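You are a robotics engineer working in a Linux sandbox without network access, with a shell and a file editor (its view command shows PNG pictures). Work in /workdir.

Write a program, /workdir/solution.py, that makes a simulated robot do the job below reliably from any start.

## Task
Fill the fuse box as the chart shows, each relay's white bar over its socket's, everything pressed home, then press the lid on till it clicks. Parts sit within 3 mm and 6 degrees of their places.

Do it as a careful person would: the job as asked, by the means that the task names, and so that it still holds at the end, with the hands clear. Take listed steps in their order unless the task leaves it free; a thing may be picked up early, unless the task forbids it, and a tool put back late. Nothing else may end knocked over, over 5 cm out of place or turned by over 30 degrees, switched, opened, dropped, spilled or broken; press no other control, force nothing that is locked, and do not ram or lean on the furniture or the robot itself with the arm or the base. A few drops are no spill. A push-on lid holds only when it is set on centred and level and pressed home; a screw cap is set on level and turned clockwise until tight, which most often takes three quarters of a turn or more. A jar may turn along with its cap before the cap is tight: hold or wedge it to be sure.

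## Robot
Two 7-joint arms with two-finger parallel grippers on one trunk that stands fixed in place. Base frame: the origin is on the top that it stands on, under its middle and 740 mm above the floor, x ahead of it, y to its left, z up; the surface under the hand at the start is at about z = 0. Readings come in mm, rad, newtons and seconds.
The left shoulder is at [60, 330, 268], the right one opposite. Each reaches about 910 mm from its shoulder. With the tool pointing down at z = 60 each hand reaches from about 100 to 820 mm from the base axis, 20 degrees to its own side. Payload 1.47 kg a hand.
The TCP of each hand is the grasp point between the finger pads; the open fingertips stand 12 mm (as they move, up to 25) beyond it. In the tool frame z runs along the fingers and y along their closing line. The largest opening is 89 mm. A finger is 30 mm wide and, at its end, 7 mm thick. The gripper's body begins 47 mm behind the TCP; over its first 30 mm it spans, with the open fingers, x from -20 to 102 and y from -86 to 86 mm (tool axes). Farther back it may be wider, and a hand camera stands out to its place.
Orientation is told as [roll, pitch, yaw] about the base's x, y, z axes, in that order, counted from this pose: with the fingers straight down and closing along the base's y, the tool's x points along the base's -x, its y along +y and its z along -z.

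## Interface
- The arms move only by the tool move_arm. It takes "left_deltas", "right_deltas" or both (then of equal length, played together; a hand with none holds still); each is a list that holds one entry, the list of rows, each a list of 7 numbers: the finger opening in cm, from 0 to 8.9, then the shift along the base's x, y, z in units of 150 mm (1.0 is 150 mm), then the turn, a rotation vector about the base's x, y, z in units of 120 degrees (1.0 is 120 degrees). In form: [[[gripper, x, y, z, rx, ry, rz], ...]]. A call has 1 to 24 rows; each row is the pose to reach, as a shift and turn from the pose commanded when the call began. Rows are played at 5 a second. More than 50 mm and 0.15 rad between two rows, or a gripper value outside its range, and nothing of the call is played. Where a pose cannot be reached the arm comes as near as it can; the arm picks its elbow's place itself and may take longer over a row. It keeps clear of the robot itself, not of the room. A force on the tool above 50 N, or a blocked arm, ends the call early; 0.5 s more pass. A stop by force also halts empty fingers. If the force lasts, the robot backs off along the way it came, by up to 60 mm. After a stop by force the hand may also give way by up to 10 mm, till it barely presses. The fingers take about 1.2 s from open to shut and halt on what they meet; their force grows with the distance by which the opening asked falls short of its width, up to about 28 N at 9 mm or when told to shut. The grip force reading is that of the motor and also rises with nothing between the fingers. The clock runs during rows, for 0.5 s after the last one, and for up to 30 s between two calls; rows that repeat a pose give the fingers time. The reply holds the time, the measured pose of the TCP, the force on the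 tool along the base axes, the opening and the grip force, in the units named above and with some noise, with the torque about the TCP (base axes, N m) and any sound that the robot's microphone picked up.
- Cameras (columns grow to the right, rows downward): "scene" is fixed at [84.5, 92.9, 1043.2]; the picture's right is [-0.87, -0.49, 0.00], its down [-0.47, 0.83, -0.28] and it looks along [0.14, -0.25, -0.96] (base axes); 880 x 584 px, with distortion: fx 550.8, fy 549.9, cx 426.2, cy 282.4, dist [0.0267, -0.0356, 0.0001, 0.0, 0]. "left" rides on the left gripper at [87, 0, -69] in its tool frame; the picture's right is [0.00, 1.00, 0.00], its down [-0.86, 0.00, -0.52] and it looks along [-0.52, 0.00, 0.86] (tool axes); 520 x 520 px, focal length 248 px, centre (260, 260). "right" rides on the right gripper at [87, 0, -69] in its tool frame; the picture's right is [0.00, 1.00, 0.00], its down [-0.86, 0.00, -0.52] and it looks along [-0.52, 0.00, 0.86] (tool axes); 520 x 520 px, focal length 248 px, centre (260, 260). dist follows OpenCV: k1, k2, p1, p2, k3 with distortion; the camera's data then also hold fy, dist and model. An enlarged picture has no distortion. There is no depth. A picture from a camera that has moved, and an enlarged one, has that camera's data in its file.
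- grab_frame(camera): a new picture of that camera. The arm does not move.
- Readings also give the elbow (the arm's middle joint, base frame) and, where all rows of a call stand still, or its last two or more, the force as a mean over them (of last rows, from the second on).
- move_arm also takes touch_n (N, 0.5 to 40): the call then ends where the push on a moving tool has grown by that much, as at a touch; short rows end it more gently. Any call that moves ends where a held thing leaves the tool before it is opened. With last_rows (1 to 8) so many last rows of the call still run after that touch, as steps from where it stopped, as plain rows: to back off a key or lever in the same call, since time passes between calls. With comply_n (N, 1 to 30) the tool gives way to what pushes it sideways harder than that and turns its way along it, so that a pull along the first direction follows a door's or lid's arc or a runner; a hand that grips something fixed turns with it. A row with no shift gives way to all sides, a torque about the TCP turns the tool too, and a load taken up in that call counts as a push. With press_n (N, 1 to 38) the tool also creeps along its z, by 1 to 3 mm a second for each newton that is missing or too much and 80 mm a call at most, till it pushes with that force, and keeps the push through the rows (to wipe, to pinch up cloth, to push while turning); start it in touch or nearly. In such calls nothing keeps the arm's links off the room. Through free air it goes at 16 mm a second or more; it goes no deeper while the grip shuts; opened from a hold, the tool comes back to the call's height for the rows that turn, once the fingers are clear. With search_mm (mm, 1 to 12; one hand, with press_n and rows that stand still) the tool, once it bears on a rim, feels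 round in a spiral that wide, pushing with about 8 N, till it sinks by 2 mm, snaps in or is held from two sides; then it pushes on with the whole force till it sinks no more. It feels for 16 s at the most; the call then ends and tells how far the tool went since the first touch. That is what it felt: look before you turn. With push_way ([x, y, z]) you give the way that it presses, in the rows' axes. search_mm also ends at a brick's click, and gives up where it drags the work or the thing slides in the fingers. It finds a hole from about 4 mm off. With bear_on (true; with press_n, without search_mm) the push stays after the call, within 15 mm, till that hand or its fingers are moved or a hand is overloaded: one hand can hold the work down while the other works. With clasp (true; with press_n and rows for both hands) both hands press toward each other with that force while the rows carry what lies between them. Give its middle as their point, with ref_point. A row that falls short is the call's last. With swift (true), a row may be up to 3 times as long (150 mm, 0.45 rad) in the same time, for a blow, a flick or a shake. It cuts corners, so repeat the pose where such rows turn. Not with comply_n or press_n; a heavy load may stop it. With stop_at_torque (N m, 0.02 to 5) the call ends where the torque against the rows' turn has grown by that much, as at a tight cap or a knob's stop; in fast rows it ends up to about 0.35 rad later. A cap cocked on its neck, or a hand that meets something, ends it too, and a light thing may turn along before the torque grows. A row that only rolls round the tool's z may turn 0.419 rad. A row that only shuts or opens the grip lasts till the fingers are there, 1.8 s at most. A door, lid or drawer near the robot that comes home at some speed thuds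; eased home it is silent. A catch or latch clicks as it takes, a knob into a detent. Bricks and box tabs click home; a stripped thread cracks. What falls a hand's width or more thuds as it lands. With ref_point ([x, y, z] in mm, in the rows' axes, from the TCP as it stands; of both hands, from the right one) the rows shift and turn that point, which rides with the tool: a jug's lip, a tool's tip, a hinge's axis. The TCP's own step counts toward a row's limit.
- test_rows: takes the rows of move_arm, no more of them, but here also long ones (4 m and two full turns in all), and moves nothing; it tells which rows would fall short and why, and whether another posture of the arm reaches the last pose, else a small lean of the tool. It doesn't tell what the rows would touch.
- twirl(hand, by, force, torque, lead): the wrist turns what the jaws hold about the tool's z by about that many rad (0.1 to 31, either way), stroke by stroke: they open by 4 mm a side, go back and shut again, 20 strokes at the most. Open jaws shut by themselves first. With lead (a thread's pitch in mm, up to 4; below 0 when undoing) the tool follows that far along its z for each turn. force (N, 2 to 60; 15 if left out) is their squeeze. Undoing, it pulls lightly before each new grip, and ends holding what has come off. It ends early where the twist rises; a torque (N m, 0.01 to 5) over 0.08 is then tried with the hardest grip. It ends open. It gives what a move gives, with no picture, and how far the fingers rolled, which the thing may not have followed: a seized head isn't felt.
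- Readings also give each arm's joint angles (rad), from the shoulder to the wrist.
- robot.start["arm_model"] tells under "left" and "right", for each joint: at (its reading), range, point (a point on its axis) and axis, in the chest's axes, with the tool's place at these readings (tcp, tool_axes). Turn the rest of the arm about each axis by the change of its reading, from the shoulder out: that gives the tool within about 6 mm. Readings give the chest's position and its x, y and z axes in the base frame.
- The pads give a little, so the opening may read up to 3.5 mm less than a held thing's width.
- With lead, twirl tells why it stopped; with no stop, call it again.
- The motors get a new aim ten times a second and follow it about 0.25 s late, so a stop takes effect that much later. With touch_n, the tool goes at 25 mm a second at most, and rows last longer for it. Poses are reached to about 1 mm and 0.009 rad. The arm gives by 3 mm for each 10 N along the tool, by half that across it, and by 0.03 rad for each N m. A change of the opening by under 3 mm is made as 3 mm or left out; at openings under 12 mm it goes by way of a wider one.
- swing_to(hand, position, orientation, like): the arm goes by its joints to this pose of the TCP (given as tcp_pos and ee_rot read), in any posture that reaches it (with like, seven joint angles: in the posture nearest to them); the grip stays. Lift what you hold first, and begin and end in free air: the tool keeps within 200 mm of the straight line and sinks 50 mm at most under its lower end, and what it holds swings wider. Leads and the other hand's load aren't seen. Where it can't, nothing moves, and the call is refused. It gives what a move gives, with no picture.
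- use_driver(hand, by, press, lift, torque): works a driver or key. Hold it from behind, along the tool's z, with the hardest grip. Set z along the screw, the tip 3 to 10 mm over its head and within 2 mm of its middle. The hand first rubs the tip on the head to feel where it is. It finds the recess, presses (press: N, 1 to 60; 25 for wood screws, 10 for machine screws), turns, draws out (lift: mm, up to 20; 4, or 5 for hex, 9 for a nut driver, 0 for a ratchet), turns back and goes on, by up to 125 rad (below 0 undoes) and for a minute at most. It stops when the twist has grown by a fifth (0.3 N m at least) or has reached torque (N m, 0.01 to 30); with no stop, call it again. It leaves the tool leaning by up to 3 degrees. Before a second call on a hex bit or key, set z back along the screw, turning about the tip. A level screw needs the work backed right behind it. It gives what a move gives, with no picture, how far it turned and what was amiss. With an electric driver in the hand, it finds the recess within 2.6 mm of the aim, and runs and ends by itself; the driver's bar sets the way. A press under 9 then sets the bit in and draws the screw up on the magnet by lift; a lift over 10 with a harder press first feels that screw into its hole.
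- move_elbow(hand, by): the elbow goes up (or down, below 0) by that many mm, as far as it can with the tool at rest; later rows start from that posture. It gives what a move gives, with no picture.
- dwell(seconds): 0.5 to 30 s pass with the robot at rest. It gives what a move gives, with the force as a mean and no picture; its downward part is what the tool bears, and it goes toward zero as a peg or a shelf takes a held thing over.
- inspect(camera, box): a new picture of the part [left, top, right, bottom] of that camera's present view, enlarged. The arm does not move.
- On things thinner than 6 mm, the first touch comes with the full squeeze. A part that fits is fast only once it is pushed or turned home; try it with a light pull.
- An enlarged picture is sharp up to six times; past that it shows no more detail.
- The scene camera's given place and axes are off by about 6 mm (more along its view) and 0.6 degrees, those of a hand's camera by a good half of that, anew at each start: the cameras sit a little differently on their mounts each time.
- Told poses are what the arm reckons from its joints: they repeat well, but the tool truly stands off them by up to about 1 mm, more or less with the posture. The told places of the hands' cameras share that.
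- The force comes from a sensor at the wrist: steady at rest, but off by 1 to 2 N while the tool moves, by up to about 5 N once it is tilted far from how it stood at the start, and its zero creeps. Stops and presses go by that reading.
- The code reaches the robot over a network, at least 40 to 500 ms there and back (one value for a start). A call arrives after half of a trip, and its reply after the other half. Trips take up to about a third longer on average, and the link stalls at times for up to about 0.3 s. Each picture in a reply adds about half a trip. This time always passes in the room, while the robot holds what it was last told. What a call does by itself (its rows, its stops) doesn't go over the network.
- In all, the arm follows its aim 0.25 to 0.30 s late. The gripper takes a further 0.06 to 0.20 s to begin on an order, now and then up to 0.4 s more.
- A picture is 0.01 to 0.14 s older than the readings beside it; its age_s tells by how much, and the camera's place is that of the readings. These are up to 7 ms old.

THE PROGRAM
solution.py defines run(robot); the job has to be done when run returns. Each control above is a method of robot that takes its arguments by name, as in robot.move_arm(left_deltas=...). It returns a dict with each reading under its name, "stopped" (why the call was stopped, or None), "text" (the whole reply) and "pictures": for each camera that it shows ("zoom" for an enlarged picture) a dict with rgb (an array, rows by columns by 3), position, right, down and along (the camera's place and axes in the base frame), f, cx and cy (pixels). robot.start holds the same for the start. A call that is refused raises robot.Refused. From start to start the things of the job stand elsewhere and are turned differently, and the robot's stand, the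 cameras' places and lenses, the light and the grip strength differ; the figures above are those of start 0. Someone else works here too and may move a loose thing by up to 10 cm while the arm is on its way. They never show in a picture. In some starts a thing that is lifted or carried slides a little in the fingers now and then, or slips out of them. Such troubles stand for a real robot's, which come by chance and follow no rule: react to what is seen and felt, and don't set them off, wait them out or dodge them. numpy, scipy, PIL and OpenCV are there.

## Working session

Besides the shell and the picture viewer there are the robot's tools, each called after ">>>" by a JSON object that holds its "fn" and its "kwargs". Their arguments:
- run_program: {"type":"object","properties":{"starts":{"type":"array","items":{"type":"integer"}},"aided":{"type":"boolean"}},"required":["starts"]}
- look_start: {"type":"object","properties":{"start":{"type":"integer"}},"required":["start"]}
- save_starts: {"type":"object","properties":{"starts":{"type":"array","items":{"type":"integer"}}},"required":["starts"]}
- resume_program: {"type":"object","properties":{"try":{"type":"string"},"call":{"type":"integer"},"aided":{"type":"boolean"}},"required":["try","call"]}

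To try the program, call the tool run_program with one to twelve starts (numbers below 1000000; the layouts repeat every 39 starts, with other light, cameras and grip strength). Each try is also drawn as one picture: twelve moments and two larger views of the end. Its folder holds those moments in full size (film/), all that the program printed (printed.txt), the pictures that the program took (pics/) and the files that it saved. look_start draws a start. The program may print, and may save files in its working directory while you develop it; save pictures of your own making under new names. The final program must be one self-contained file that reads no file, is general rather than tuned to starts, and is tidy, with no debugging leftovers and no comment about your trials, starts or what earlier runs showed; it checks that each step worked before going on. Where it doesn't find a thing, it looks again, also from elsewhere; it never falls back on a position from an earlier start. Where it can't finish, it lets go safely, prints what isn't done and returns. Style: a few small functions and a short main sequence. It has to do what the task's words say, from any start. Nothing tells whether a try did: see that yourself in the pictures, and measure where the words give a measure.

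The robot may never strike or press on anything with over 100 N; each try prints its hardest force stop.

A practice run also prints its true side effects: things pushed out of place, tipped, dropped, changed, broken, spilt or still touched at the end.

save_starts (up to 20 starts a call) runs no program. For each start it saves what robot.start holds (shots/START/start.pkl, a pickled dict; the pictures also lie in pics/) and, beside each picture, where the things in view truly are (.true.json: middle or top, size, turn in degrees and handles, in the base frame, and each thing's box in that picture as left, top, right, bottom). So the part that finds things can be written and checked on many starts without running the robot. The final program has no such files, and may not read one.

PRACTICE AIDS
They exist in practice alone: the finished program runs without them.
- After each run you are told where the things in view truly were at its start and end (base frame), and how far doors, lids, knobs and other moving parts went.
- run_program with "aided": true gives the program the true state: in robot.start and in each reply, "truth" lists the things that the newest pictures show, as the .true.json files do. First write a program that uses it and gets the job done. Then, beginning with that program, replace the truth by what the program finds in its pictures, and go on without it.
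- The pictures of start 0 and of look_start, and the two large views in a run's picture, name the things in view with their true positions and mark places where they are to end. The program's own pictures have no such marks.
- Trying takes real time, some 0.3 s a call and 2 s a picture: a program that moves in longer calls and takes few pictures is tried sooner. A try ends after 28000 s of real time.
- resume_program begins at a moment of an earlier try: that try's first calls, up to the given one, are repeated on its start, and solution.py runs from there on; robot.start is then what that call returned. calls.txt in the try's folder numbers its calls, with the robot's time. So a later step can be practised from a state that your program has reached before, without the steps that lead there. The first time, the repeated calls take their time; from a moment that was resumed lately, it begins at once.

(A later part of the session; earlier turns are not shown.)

View /workdir/v/a.jpg

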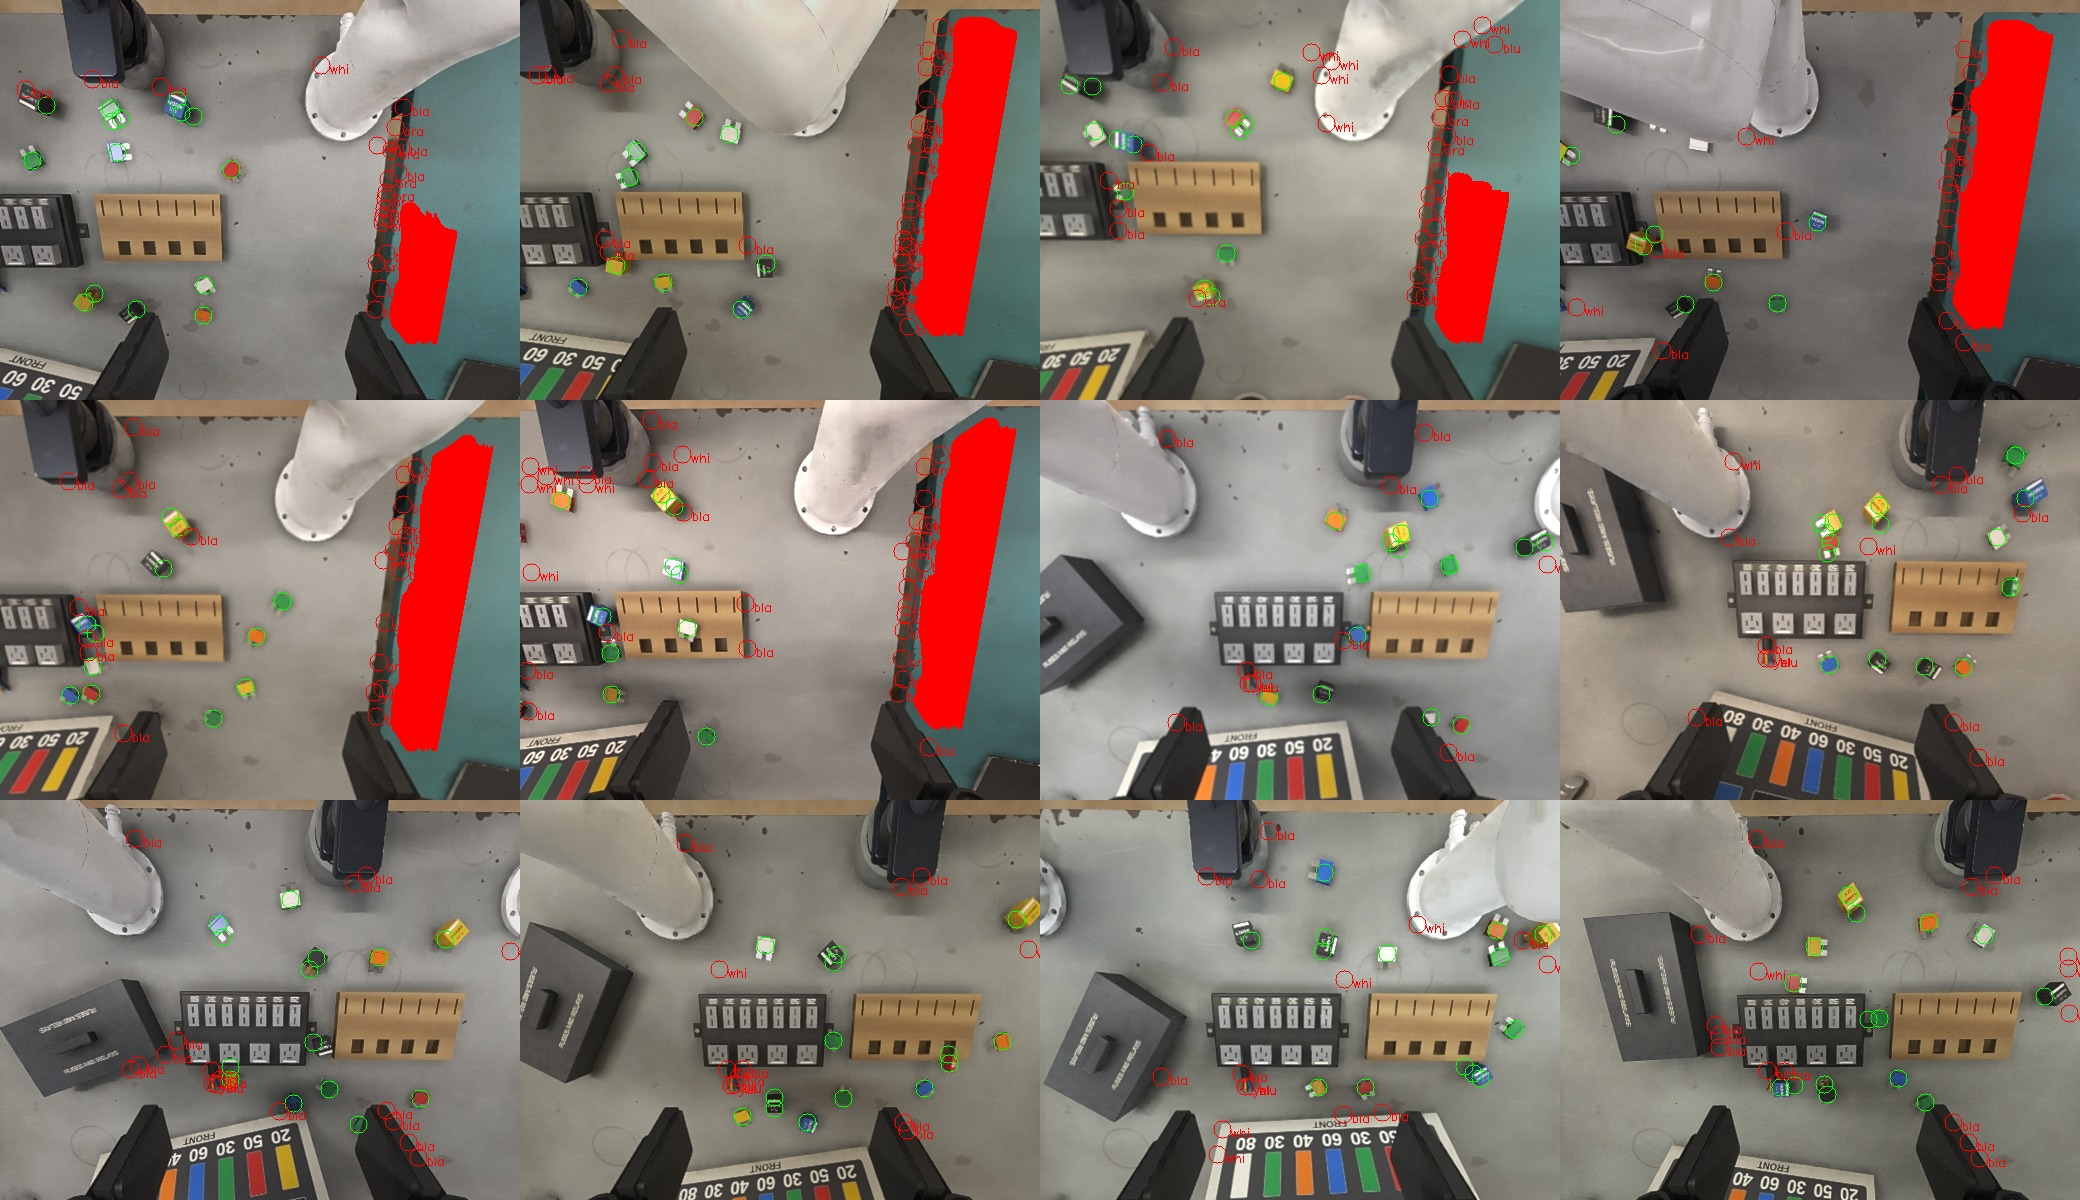

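```bash
cd /workdir; ls; wc -l src/*
```

```text
__pycache__
both.sh
box1.pkl
dev.py
geo.py
geo1.pkl
kin.py
m1.py
m2.py
m3.py
measure.py
mont.py
off.py
pics
runs
shots
show.py
solution.py
src
start0
t1.py
t10.py
t11.py
t12.py
t2.py
t3.py
t4.py
t5.py
t6.py
t7.py
t8.py
t9.py
tools.py
v
  207 src/a_shapes.py
  114 src/b_parts.py
  219 src/b_sight.py
  221 src/c_arms.py
   23 src/x_bench.py
   48 src/x_collect.py
   25 src/x_probe.py
  857 total
```

```bash
cd /workdir; cat src/a_shapes.py
```

```text
"""Fill the fuse box as its chart shows, then press the lid on.

Lengths are in mm, poses are 4 x 4 matrices in the base frame. Every thing is
a few blocks of known size; the same blocks serve to find it in the hand
cameras' pictures and to keep the arms clear of it.
"""
import itertools
import re

import cv2
import numpy as np
from scipy.optimize import least_squares
from scipy.spatial.transform import Rotation

X, Y, Z = np.eye(3)


class Setback(Exception):
    """A step did not work out; the caller looks again and tries anew."""


# ------------------------------------------------------------------ poses

def pose(at=(0, 0, 0), axes=np.eye(3)):
    result = np.eye(4)
    result[:3, :3], result[:3, 3] = axes, at
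    return result


def turn(axis, degrees):
    return pose(axes=Rotation.from_rotvec(np.radians(degrees) * np.asarray(axis)).as_matrix())


def place(frame, points):
    """Points given in a frame (or in a stack of frames), in its parent frame."""
    return np.asarray(points) @ np.swapaxes(frame[..., :3, :3], -1, -2) + (
        frame[:3, 3] if frame.ndim == 2 else frame[..., None, :3, 3])


def unit(vectors):
    return vectors / (np.linalg.norm(vectors, axis=-1, keepdims=True) + 1e-9)


def offset(old, new):
    """Shift and rotation vector that lead from one pose to another."""
    spin = Rotation.from_matrix(new[..., :3, :3] @ np.swapaxes(old[..., :3, :3], -1, -2))
    return np.concatenate([new[..., :3, 3] - old[..., :3, 3], spin.as_rotvec()], -1)


def moved(frame, step):
    """The pose after a shift and a rotation vector about its own origin."""
    step = np.asarray(step, float)
    result = np.broadcast_to(frame, np.broadcast_shapes(frame.shape, step.shape[:-1] + (4, 4))).copy()
    result[..., :3, :3] = Rotation.from_rotvec(step[..., 3:]).as_matrix() @ frame[..., :3, :3]
    result[..., :3, 3] += step[..., :3]
    return result


def raised(frame, height):
    return pose(height * Z) @ frame


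def backed(tool, distance):
    return tool @ pose(-distance * Z)


inv = np.linalg.inv
DOWN = turn(Y, 180)
CAMERA = pose((86.65, 0, -69.6)) @ turn(Y, -31.14) @ turn(Z, 90)


# ----------------------------------------------------------------- shapes

def block(x, y, half_x, half_y, bottom, top):
    return (x - half_x, y - half_y, bottom), (x + half_x, y + half_y, top)


def mark(x, y, half_x, half_y, z):
    return block(x, y, half_x, half_y, z, z)


def grid(x, y, z):
    return np.array(list(itertools.product(*map(np.atleast_1d, (x, y, z)))), float)


class Shape:
    """Blocks and flat marks on them, with points along all their edges.
    The skin is points on the first block's faces, each with its patch (normal times area)."""

    def __init__(self, blocks, marks=(), spacing=4):
        self.low, self.high = np.array(blocks, float).transpose(1, 0, 2)
        points, ways = [], []
        for low, high in np.array(list(blocks) + list(marks), float):
            for axis in np.flatnonzero(high - low > 1):
                spans = [np.unique(ends) for ends in zip(low, high)]
                count = max(1, int((high - low)[axis] / spacing))
                spans[axis] = np.linspace(low[axis], high[axis], count + 2)[1:-1]
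                points.append(grid(*spans))
                ways.append(np.tile(np.eye(3)[axis], (len(points[-1]), 1)))
        self.points, self.ways = np.vstack(points), np.vstack(ways)
        self.centre, half = (self.low[0] + self.high[0]) / 2, (self.high[0] - self.low[0]) / 2
        steps = grid(*[(-1, -0.78, -0.26, 0.26, 0.78, 1)] * 3)
        steps = steps[(np.abs(steps) == 1).sum(1) == 1]
        self.skin, self.patches = self.centre + half * steps, np.trunc(steps) * half.prod() / half / 4

    def distance(self, points):
        """How far points lie outside the blocks; below zero inside."""
        least = np.inf
        for low, high in zip(self.low, self.high):
            out = np.maximum(low - points, points - high)
            least = np.minimum(least, np.linalg.norm(np.maximum(out, 0), axis=-1) + np.minimum(out.max(-1), 0))
        return least

    def hides(self, points, eye):
        ray = (eye - points)[:, None] + 1e-6
        a, b = (self.low + 0.15 - points[:, None]) / ray, (self.high - 0.15 - points[:, None]) / ray
        enter, leave = np.minimum(a, b).max(2), np.maximum(a, b).min(2)
        return ((leave > np.maximum(enter, 0)) & (leave < 1)).any(1)


class Thing:
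    def __init__(self, shape, frame, colour=None):
        self.shape, self.frame, self.colour = shape, frame, colour

    def distance(self, points):
        return self.shape.distance(place(inv(self.frame), points))

    def hides(self, points, eye):
        back = inv(self.frame)
        return self.shape.hides(place(back, points), place(back, eye))


class Balls:
    """Balls that stand for an arm's links."""

    def __init__(self, centres, radii):
        self.centres, self.radii = centres, radii

    def hides(self, points, eye):
        rays, ways = unit(points - eye), self.centres - eye
        along = rays @ ways.T
        return ((along > 0) & (along < np.linalg.norm(points - eye, axis=1)[:, None])
                & ((ways ** 2).sum(1) - along ** 2 < self.radii ** 2)).any(1)


SOCKET_TOP = 45.8
RELAY_SOCKETS = grid(35, [75, 25, -25, -75], SOCKET_TOP)
FUSE_SOCKETS = grid(-27, np.arange(81, -82, -27), SOCKET_TOP)
PINS = [(8.4, 0, 0.4, 3.15), (-8.5, 0, 3.15, 0.4), (0, 8.4, 3.15, 0.4), (0, -8.4, 3.15, 0.4)]
BLADES = [(0, 8.2, 0.4, 4.05), (0, -8.2, 0.4, 4.05)]

RELAY = Shape([block(0, 0, 13.8, 13.8, 0, 25)] + [block(*pin, -11.7, 0) for pin in PINS],
              [mark(10.2, 0, 1.8, 11.3, 25)], 1.5)
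FUSE = Shape([block(0, 0, 3.4, 14.4, 0, 21), block(0, 0, 4.3, 14.6, 17.5, 21.5)]
             + [block(*blade, -12.7, 0) for blade in BLADES], spacing=1.5)
BOX = Shape([block(0, 0, 63.2, 107.2, 0, 22), block(0, 0, 58.5, 102.5, 21, 30)]
            + [block(x, y, 16.05, 16.05, 29, z) for x, y, z in RELAY_SOCKETS]
            + [block(x, y, 17.05, 8.1, 29, z) for x, y, z in FUSE_SOCKETS],
            [mark(x + 13.65, y, 1.4, 11.05, z) for x, y, z in RELAY_SOCKETS]
            + [mark(x + a, y + b, p + 1.4, q + 1.4, z) for x, y, z in RELAY_SOCKETS for a, b, p, q in PINS]
            + [mark(x + b, y, q + 1.35, p + 1.45, z) for x, y, z in FUSE_SOCKETS for _, b, p, q in BLADES])
BOX_FITTINGS = Shape([block(0, 0, 12, 120.5, 0, 4), block(0, 0, 4, 117.5, 0, 7), block(72, -50, 10, 8, 3, 20)])
HOLDER = Shape([block(0, 0, 57.8, 104.7, 0, 20.2)])
LID = Shape([block(0, 0, 62.4, 106.5, 0, 58.3), block(0, 0, 6, 31.8, 58.3, 77.5)])

# The chart's own frame lies in its face: x up the slope, y to the left.
CHART_SLOPE = turn(Y, -62) @ pose(150 * X)
RELAY_TILES = grid(42, [138, 46, -46, -138], 0)
FUSE_TILES = grid(-49, 52.3 * np.arange(3, -4, -1), 0)
CHART = Shape([block(0, 0, 150, 210, -4, 0)],
              [mark(-16.5, 0, 107.5, 190, 0)] + [mark(x, y, 38, 37, 0) for x, y, _ in RELAY_TILES]
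              + [mark(x + 28, y, 5.5, 30, 0) for x, y, _ in RELAY_TILES]
              + [mark(x, y, 36.5, 13.5, 0) for x, y, _ in FUSE_TILES], 10)


def column(x, y, radius, bottom, top):
    """Blocks that fill an upright cylinder."""
    return [block(x, y, radius * np.cos(a), radius * np.sin(a), bottom, top) for a in (0.3, 0.62, 0.95, 1.27)]


def robot_feet(shoulders, berth):
    """The camera post and the arms' bases, these with a berth around them."""
    blocks = column(0, 0, 51, 0, 45) + [block(0, 0, 34, 34, 0, 95), block(-24, 0, 86, 31, 94, 113),
                                        block(-15, 0, 35, 18, 113, 250), block(-75, 0, 55, 18, 250, 600)]
    for x, y, z in shoulders:
        blocks += column(x, y, 65, 0, 11) + column(x, y, 48, 0, z) + column(x, y, 48 + berth, 55, z - 40)
        blocks += [block(x - 65, y, 35, 22, 10, 55)]
    return Thing(Shape(blocks, spacing=500), np.eye(4))


def fingertip(opening):
    """How far the fingertips stand beyond the TCP."""
    return np.sqrt(54 ** 2 - (opening / 2 - 9) ** 2) - 28.7


def gripper(opening):
    """Fingers, linkage, body and camera in the tool frame."""
    tip, blocks = fingertip(opening), []
    for side in (1, -1):
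        for half_x, inner, outer, bottom, top in (
                (15, 0, 6.3, tip - 40, tip), (8, 6, 12.6, tip - 40, tip - 9.5), (17, 2, 18, -50, tip - 39)):
            blocks.append(block(0, side * (opening + inner + outer) / 2, half_x, (outer - inner) / 2, bottom, top))
    blocks += [block(0, 0, 9, 51 + 0.42 * opening, -70 - 0.3 * opening, tip - 56),
               block(3, 0, 29, 50, -100, -47), block(0, 0, 38, 48, -165, -100),
               block(-44, 0, 13, 18, -121, -80), block(55, 0, 25, 5, -126, -88), block(95, 0, 19, 15, -100, -64)]
    return Shape(blocks, spacing=5)
```

```bash
cd /workdir; cat src/b_sight.py
```

```text
# ------------------------------------------------------------------ sight

class View:
    """One picture of a hand's camera."""

    def __init__(self, picture, hand, covers):
        self.rgb, self.hand, self.covers = np.float32(picture["rgb"]), hand, covers
        axes = Rotation.from_matrix(np.array([picture[k] for k in ("right", "down", "along")]).T)
        self.told = pose(picture["position"], axes.as_matrix())
        self.focal, self.centre = picture["f"], np.array([picture["cx"], picture["cy"]]) - 0.5

    @property
    def eye(self):
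        return self.told @ self.hand.mount

    @property
    def ahead(self):
        """The point of the bench in the middle of the picture."""
        return self.on_level(self.centre[None], 0)[0]

    def pixels(self, points):
        local = place(inv(self.eye), points)
        return self.focal * local[..., :2] / np.maximum(local[..., 2:], 1) + self.centre

    def rays(self, pixels):
        return np.c_[(pixels - self.centre) / self.focal, np.ones(len(pixels))] @ self.eye[:3, :3].T

    def on_level(self, pixels, height):
        """Where the pixels' rays meet a level plane."""
        rays, origin = self.rays(pixels), self.eye[:3, 3]
        return origin + rays * (height - origin[2]) / np.minimum(rays[:, 2:], -1e-3)

    def grain(self, point):
        """The size of a pixel at a point."""
        return max(place(inv(self.eye), point)[2], 1) / self.focal

    def sample(self, image, points):
        """The image's values at a table of points; zero outside the picture."""
        pixels = np.float32(self.pixels(points))
        return np.concatenate([cv2.remap(image, part, None, cv2.INTER_LINEAR)
                               for part in np.array_split(pixels, len(pixels) // 30000 + 1)])

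    def shows(self, points, things=()):
        pixels = self.pixels(points)
        seen = ((pixels > 3) & (pixels < len(self.rgb) - 4)).all(1)
        for thing in (*self.covers, *things):
            seen[seen] = ~thing.hides(points[seen], self.eye[:3, 3])
        return seen

    def edges(self, thing, others, spacing):
        """Points on the visible edges of a thing, no closer in the picture than spacing, and the edges' ways."""
        points, ways = place(thing.frame, thing.shape.points), thing.shape.ways @ thing.frame[:3, :3].T
        seen = np.flatnonzero(self.shows(points, (thing, *others)))
        cells = np.int32(self.pixels(points[seen]) * self.grain(thing.frame[:3, 3]) / spacing)
        seen = seen[np.unique(cells @ (1, 4096), return_index=True)[1]]
        return points[seen], ways[seen]

    def faces(self, thing, others=()):
        """The visible points of a thing's skin and the area that each takes in the picture."""
        points = place(thing.frame, thing.shape.skin)
        areas = thing.shape.patches @ thing.frame[:3, :3].T @ unit(self.eye[:3, 3] - thing.frame[:3, 3])
        seen = (areas > 0) & self.shows(points, others)
        return points[seen], areas[seen]

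    def bench_mask(self, things=()):
        """Per pixel, whether the bench top shows there, past the robot and the things."""
        steps = np.arange(2, 520, 5)
        seen = self.shows(self.on_level(grid(steps, steps, 0)[:, 1::-1], 0), things)
        return seen.reshape(104, 104).repeat(5, 0).repeat(5, 1)


def find_edges(view, thing, reach, others=()):
    """For each visible edge point: the point, the way across the edge, and the
    distance to and contrast of the best picture edge within reach."""
    points, ways = view.edges(thing, others, 1)
    across = unit(np.cross(points - view.eye[:3, 3], ways))
    if not len(points):
        return points, across, np.zeros(0), np.zeros(0)
    grain = view.grain(thing.frame[:3, 3])
    step = max(reach / 10, 0.8 * grain)
    shifts = step * np.arange(-int(reach / step) - 2, int(reach / step) + 3)
    image = cv2.GaussianBlur(np.sqrt(view.rgb + 8), (0, 0), 0.8 * step / grain)
    lines = points[:, None] + shifts[:, None] * across[:, None]
    profile = sum(view.sample(image, lines + along * ways[:, None]) for along in (-1.5 * step, 0, 1.5 * step)) / 3
    slope = np.linalg.norm(profile[:, 2:] - profile[:, :-2], axis=2)
    before, peak, after = slope[:, :-2], slope[:, 1:-1], slope[:, 2:]
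    merit = np.minimum(peak, 1.5) * ((peak >= before) & (peak > after)) * np.exp(-(shifts[2:-2] / reach) ** 2)
    best = np.arange(len(points)), merit.argmax(1)
    fraction = 0.5 * (before - after)[best] / np.minimum((before - 2 * peak + after)[best], -1e-6)
    return points, across, shifts[2:-2][best[1]] + step * np.clip(fraction, -1, 1), peak[best] * (merit[best] > 0)


FREE = np.array([20, 20, 20, 0.3, 0.3, 0.3])
LEVEL = np.array([20, 20, 0.01, 1e-4, 1e-4, 0.3])
LEANING = np.array([20, 20, 2, 0.3, 0.3, 0.3])


def fit(thing, views, reaches, doubt=LEVEL, others=()):
    """Shift and turn a thing till its edges lie on those in the pictures.
    Doubt says how far each of its six coordinates may be off."""
    first = thing.frame
    for reach in reaches:
        points, across, misses, contrast = map(np.concatenate, zip(*(find_edges(v, thing, reach, others) for v in views)))
        rows = np.c_[across, np.cross(points - thing.frame[:3, 3], across)]
        weights, spent, step = np.clip(contrast / 0.5 - 0.3, 0, 1), offset(first, thing.frame), np.zeros(6)
        for tolerance in reach * np.array([0.6, 0.4, 0.25, 0.15, 0.15]):
            trust = weights / (1 + ((misses - rows @ step) / tolerance) ** 2) ** 2 / (tolerance + 0.5) ** 2
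            step = np.linalg.solve(rows.T * trust @ rows + np.diag(doubt ** -2.0), rows.T * trust @ misses - spent / doubt ** 2)
        thing.frame = moved(thing.frame, step)
    return thing


def match(shape, frames, view, reach, others=(), fill=None, cell=0.8):
    """Slide each frame across the view, by up to reach, to where the shape's edges meet most
    picture edges and its faces cover most of a fill map. Returns the things so placed, the best first."""
    scale, count = view.grain(frames[0][:3, 3]) / cell, int(reach / cell)
    image, fill = (cv2.resize(full, None, fx=scale, fy=scale, interpolation=cv2.INTER_AREA)
                   for full in (np.sqrt(view.rgb + 8), 0 * view.rgb[..., 0] if fill is None else fill))
    across, down = (cv2.Sobel(cv2.GaussianBlur(image, (0, 0), 0.6), -1, *order, scale=0.25) for order in ((1, 0), (0, 1)))
    slopes = np.array([np.linalg.norm(np.cos(a) * across + np.sin(a) * down, axis=2) for a in np.arange(12) * np.pi / 12])
    crests = np.clip((slopes - 1.5 * np.roll(slopes, 6, 0) - 0.12) / 0.35, 0, 1)
    maps = [(crest + cv2.dilate(crest, np.ones((3, 3)))) / 2 - 0.4 for crest in crests] + [fill]
    maps = np.pad(np.float32(maps), ((0, 0), (count, count + 1), (count, count + 1)), constant_values=-0.2)
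    windows = np.lib.stride_tricks.sliding_window_view(maps, (2 * count + 1,) * 2, (1, 2))
    results = []
    for frame in frames:
        thing = Thing(shape, frame)
        (points, ways), (skin, areas) = view.edges(thing, others, 2), view.faces(thing, others)
        along = view.pixels(points + ways) - view.pixels(points)
        layers = np.r_[np.round(np.arctan2(along[:, 0], -along[:, 1]) * 12 / np.pi) % 12, np.full(len(skin), 12)]
        x, y = np.int32((view.pixels(np.vstack([points, skin])) + 0.5) * scale).T
        scores = np.tensordot(np.float32(np.r_[np.ones(len(points)), areas / 25]), windows[np.int32(layers), y, x], 1)
        row, column = np.unravel_index(scores.argmax(), scores.shape)
        thing.frame = pose(view.eye[:3, :2] @ (column - count, row - count) * cell) @ frame
        results.append((scores.max(), thing))
    return [thing for _, thing in sorted(results, key=lambda result: -result[0])]


def calibrate(hand, box, views):
    """Work out how the camera sits on a hand from its views of the box; returns the box's frame."""
    corners = np.vstack([RELAY_SOCKETS, FUSE_SOCKETS])
    seen = [fit(match(BOX, [box.frame], view, 16, cell=1.2)[0], [view], (4, 3, 2, 1.2, 1), FREE) for view in views]
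    if min(edge_hits(thing, [view], 0.6).mean() for thing, view in zip(seen, views)) < 0.55:
        raise Setback(f"the {hand.name} camera does not show the box clearly")
    pixels = [view.pixels(place(thing.frame, corners)) for thing, view in zip(seen, views)]

    def misses(guess):
        hand.mount = moved(np.eye(4), guess[:6] * [1, 1, 1, 0.002, 0.002, 0.002])
        frame = moved(box.frame, [*guess[6:8], 0, 0, 0, guess[8] / 100])
        return frame, np.r_[np.ravel([v.pixels(place(frame, corners)) - p for v, p in zip(views, pixels)]), guess[:6] / 4]

    return misses(least_squares(lambda guess: misses(guess)[1], np.zeros(9)).x)[0]


def edge_hits(thing, views, tolerance, others=()):
    """Per visible edge point, how well a picture edge bears it out (0 to 1)."""
    found = [find_edges(view, thing, 2 * tolerance, others) for view in views]
    return np.concatenate([np.clip(contrast / 0.4 - 0.3, 0, 1) * np.exp(-(miss / tolerance) ** 2)
                           for _, _, miss, contrast in found] + [[0]])


def ring(half_x, half_y, z):
    return np.vstack([grid(np.linspace(-half_x, half_x, 5), [-half_y, half_y], z),
                      grid([-half_x, half_x], np.linspace(-half_y, half_y, 7)[1:-1], z)])


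def brightness(rgb):
    return np.log(rgb.max(2) + 10)


def warmth(rgb):
    return np.log((rgb[..., 0] + 10) / (rgb[..., 2] + 10))


# Per large thing: a picture feature, points where it is high, points where it
# is low, how the thing stands, and the turns to try.
PATTERNS = {
    BOX: (brightness,
          np.vstack([RELAY_SOCKETS + d for d in grid([-9, 9], [-9, 9], 0)] + [FUSE_SOCKETS + 9 * d for d in (X, -X)]
                    + [ring(85, 130, 0)]),
          np.vstack([grid(4, np.arange(-90, 91, 15), 38), grid([25, 45], [-50, 0, 50], 42), ring(58, 103, 24),
                     grid(-27, np.arange(-67.5, 68, 27), 42)]), np.eye(4), range(0, 360, 6)),
    HOLDER: (warmth, np.vstack([ring(48, 95, 20), grid(0, np.arange(-60, 61, 30), 20)]), ring(76, 123, 10),
             np.eye(4), range(0, 180, 9)),
    LID: (brightness, ring(88, 132, 35), np.vstack([ring(53, 97, 58), ring(20, 70, 58)]), np.eye(4), range(0, 180, 9)),
    CHART: (brightness, np.vstack([ring(137, 200, 0), FUSE_TILES + 20 * X, FUSE_TILES - 20 * X, RELAY_TILES + 28 * X]),
            np.vstack([FUSE_TILES[1:] + (s, 26, 0) for s in (-20, 20)] + [grid(-4, np.arange(-160, 161, 40), 0),
                      grid([-90, -50, 20, 60], [-183, 183], 0), grid([20, 60], [-92, 0, 92], 0)]),
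            CHART_SLOPE, range(-45, 46, 6)),
}


def locate(shape, views, others=()):
    """Search the bench for one of the large things; None if it isn't in view."""
    feature, high, low, stance, yaws = PATTERNS[shape]
    points = place(stance, np.vstack([high, low]))
    signs = np.r_[np.ones(len(high)), -np.ones(len(low))]
    spots = grid(np.arange(60, 680, 10), np.arange(-720, 640, 10), 0)
    spots = spots[np.all([thing.distance(spots) > 30 for thing in others] + [spots[:, 0] > 0], 0)]
    leads = []
    for view in views:
        image = cv2.GaussianBlur(feature(view.rgb), (0, 0), 1.5) + 10
        image *= view.bench_mask(others)
        near = spots[view.shows(spots, others)]
        for yaw in yaws if len(near) else ():
            values = view.sample(image, near[:, None] + place(turn(Z, yaw), points))
            seen = values > 8
            values = (values - (values * seen).sum(1, keepdims=True) / (seen.sum(1, keepdims=True) + 1e-6)) * seen
            match = values @ signs / np.sqrt((values ** 2).sum(1) + 0.01 * len(signs))
            leads += [(match[k], pose(near[k]) @ turn(Z, yaw) @ stance) for k in np.argsort(-match)[:2]]
    starts = [pose(shift) @ frame for _, frame in sorted(leads, key=lambda lead: -lead[0])[:3]
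              for shift in np.outer((0, 28, -28), frame[:3, 0] * (1, 1, 0))]
    tries = [fit(Thing(shape, frame), views, (18, 13, 9, 6, 4), others=others) for frame in starts]
    scored = [(edge_hits(thing, views, 3, others), thing) for thing in tries]
    hits, best = max(scored, key=lambda entry: entry[0].sum() / (len(entry[0]) + 100), default=([0], None))
    if best: best.quality = np.mean(hits)
    return best if np.mean(hits) > 0.3 else None
```

```bash
cd /workdir; cat src/b_parts.py
```

```text
# ---------------------------------------------------------- finding parts

# Per colour: its hue and the least saturation that counts as that colour.
HUES = {"red": (2, 0.26), "orange": (21, 0.26), "yellow": (44, 0.3), "green": (133, 0.08), "blue": (224, 0.18)}
COLOURS = [*HUES, "white", "black"]
# The ways a part may rest: how far it is tipped from upright, and how it may be rolled about its own axis.
STANCES = {FUSE: [(87, [0]), (0, [0])], RELAY: [(0, [0]), (180, [0]), (90, [0, 90, 180, 270])]}


def middle(part):
    return place(part.frame, part.shape.centre)


def tints(view, holder=None, others=()):
    """Per pixel the index of its colour; -1 where it shows bench or holder, -2 where it can't be told."""
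    grey = view.hand.grey
    hue, saturation, value = cv2.split(cv2.cvtColor(np.float32(view.rgb / grey * grey.mean()), cv2.COLOR_RGB2HSV))
    hues, least = np.array(list(HUES.values())).T
    nearest = np.abs((hue[..., None] - hues + 180) % 360 - 180).argmin(2)
    vivid = (saturation > least[nearest]) & (saturation * value > 14)
    clear = view.bench_mask(others)
    wood = clear & ~view.bench_mask([holder]) if holder else 0 * clear > 0
    bare = clear & ~wood & ~vivid
    level = np.uint8(np.where(bare, value, np.median(value[bare]) if bare.any() else 128).clip(0, 255)[::5, ::5])
    level = cv2.resize(cv2.medianBlur(level, 2 * int(min(11 / view.grain(view.ahead), 50)) + 3), value.shape)
    plain = np.select([~clear, value > 1.17 * level, value < 0.62 * level], [-2, len(HUES), len(HUES) + 1], -1)
    result = np.where(vivid, nearest, plain)
    if wood.any():
        wood = cv2.dilate(np.uint8(wood), np.ones((15, 15))) > 0
        result[wood & vivid & (np.abs(hue - np.median(hue[wood & vivid])) < 5.5)] = -1
    return result


def fill_map(labels, colour):
    """Above zero where a picture shows the colour, below where it shows something else."""
    wrong = -1 if colour in HUES else np.where((labels >= 0) & (labels < len(HUES)), -1, -0.4 * (labels > -2))
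    return np.float32(np.where(labels == COLOURS.index(colour), 1, wrong))


def blotches(view, labels):
    """The colours and middle pixels of patches that may be parts, the fullest first."""
    found = []
    for k, colour in enumerate(COLOURS):
        share = cv2.GaussianBlur(np.float32(labels == k), (0, 0), 7 / view.grain(view.ahead))
        peaks = np.argwhere((share == cv2.dilate(share, np.ones((9, 9)))) & (share > (0.25 if colour in HUES else 0.4)))
        found += [(share[y, x], colour, np.array([x, y])) for y, x in peaks]
    return [entry[1:] for entry in sorted(found, key=lambda entry: -entry[0])]


def surface(view, pixel, supports):
    """The point just short of where a pixel's ray meets the bench or a support."""
    end = view.on_level(pixel[None], 0)[0]
    line = end + np.outer(np.arange(120, -1, -1), unit(view.eye[:3, 3] - end))
    inside = np.min([support.distance(line) for support in supports], 0) < 0
    return line[max(np.argmax(np.r_[inside, True]) - 12, 0)]


def settle(part, view, supports):
    """Slide a part along the line of sight till it lies on the bench or a support."""
    ray = unit(middle(part) - view.eye[:3, 3])
    slides = -place(part.frame, part.shape.points)[:, 2].min() / ray[2] - np.arange(0, 70, 0.5)
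    body = place(part.frame, part.shape.skin) + slides[:, None, None] * ray
    depths = np.min([support.distance(body).min(1) for support in supports], 0)
    part.frame = pose(slides[0 if depths[0] > -2 else np.argmax(depths > -0.2)] * ray) @ part.frame
    return part


def judged(part, view, fill, others):
    """The part, with how much of the picture it explains and how clearly."""
    hits, (skin, areas) = edge_hits(part, [view], 0.7, others), view.faces(part, others)
    filled = view.sample(fill, skin[None])[0] @ areas if len(skin) else 0
    part.merit, part.clarity = (hits - 0.4).sum() + filled / 15, hits.sum() / (len(hits) + 20)
    return part


def best_of(parts):
    return max(parts, key=lambda part: part.merit)


def lying(shape, view, spot, fill, supports, things):
    """The likeliest poses of a part that rests on one of its faces."""
    for tip, rolls in STANCES[shape]:
        frames = [pose(spot) @ turn(Z, yaw) @ turn(Y, tip) @ turn(Z, roll) @ pose(-shape.centre)
                  for roll in rolls for yaw in np.arange(0, 360, 7.5)]
        for part in match(shape, frames, view, 16, things, fill)[:4]:
            yield judged(fit(settle(part, view, supports), [view], (2.5, 1.5, 1), LEVEL, things), view, fill, things)


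def leaning(shape, view, spot, fill, supports, things):
    """The likeliest poses of a part that leans any way."""
    chance = np.random.default_rng(0)
    frames = [pose(spot, axes) @ pose(-shape.centre) for axes in Rotation.random(1000, chance).as_matrix()]
    for reach, spread in ((12, 0.15), (4, 0.07)):
        leads = [settle(part, view, supports) for part in match(shape, frames, view, reach, things, fill)[:12]]
        frames = [moved(part.frame @ pose(shape.centre), np.r_[0, 0, 0, chance.normal(0, spread, 3)]) @ pose(-shape.centre)
                  for part in leads for _ in range(20)]
    for part in match(shape, frames, view, 3, things, fill)[:5]:
        fit(part, [view], (2.5, 1.5, 1), LEANING, things)
        yield judged(fit(settle(part, view, supports), [view], (1, 1), LEANING / 20, things), view, fill, things)


def recognise(view, labels, colour, shapes, spot, supports, others=()):
    """The part of a colour that best explains the picture near a spot."""
    fill, things = fill_map(labels, colour), (*supports, *others)
    part = best_of(lead for shape in shapes for lead in lying(shape, view, spot, fill, supports, things))
    part.lean=0
    if part.merit > 10 and part.clarity < 0.72:
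        other = best_of(lead for shape in shapes for lead in leaning(shape, view, middle(part), fill, supports, things))
        other.lean=1
        part = other if other.merit > 1.1 * part.merit else part
    part.colour = colour
    return part
```

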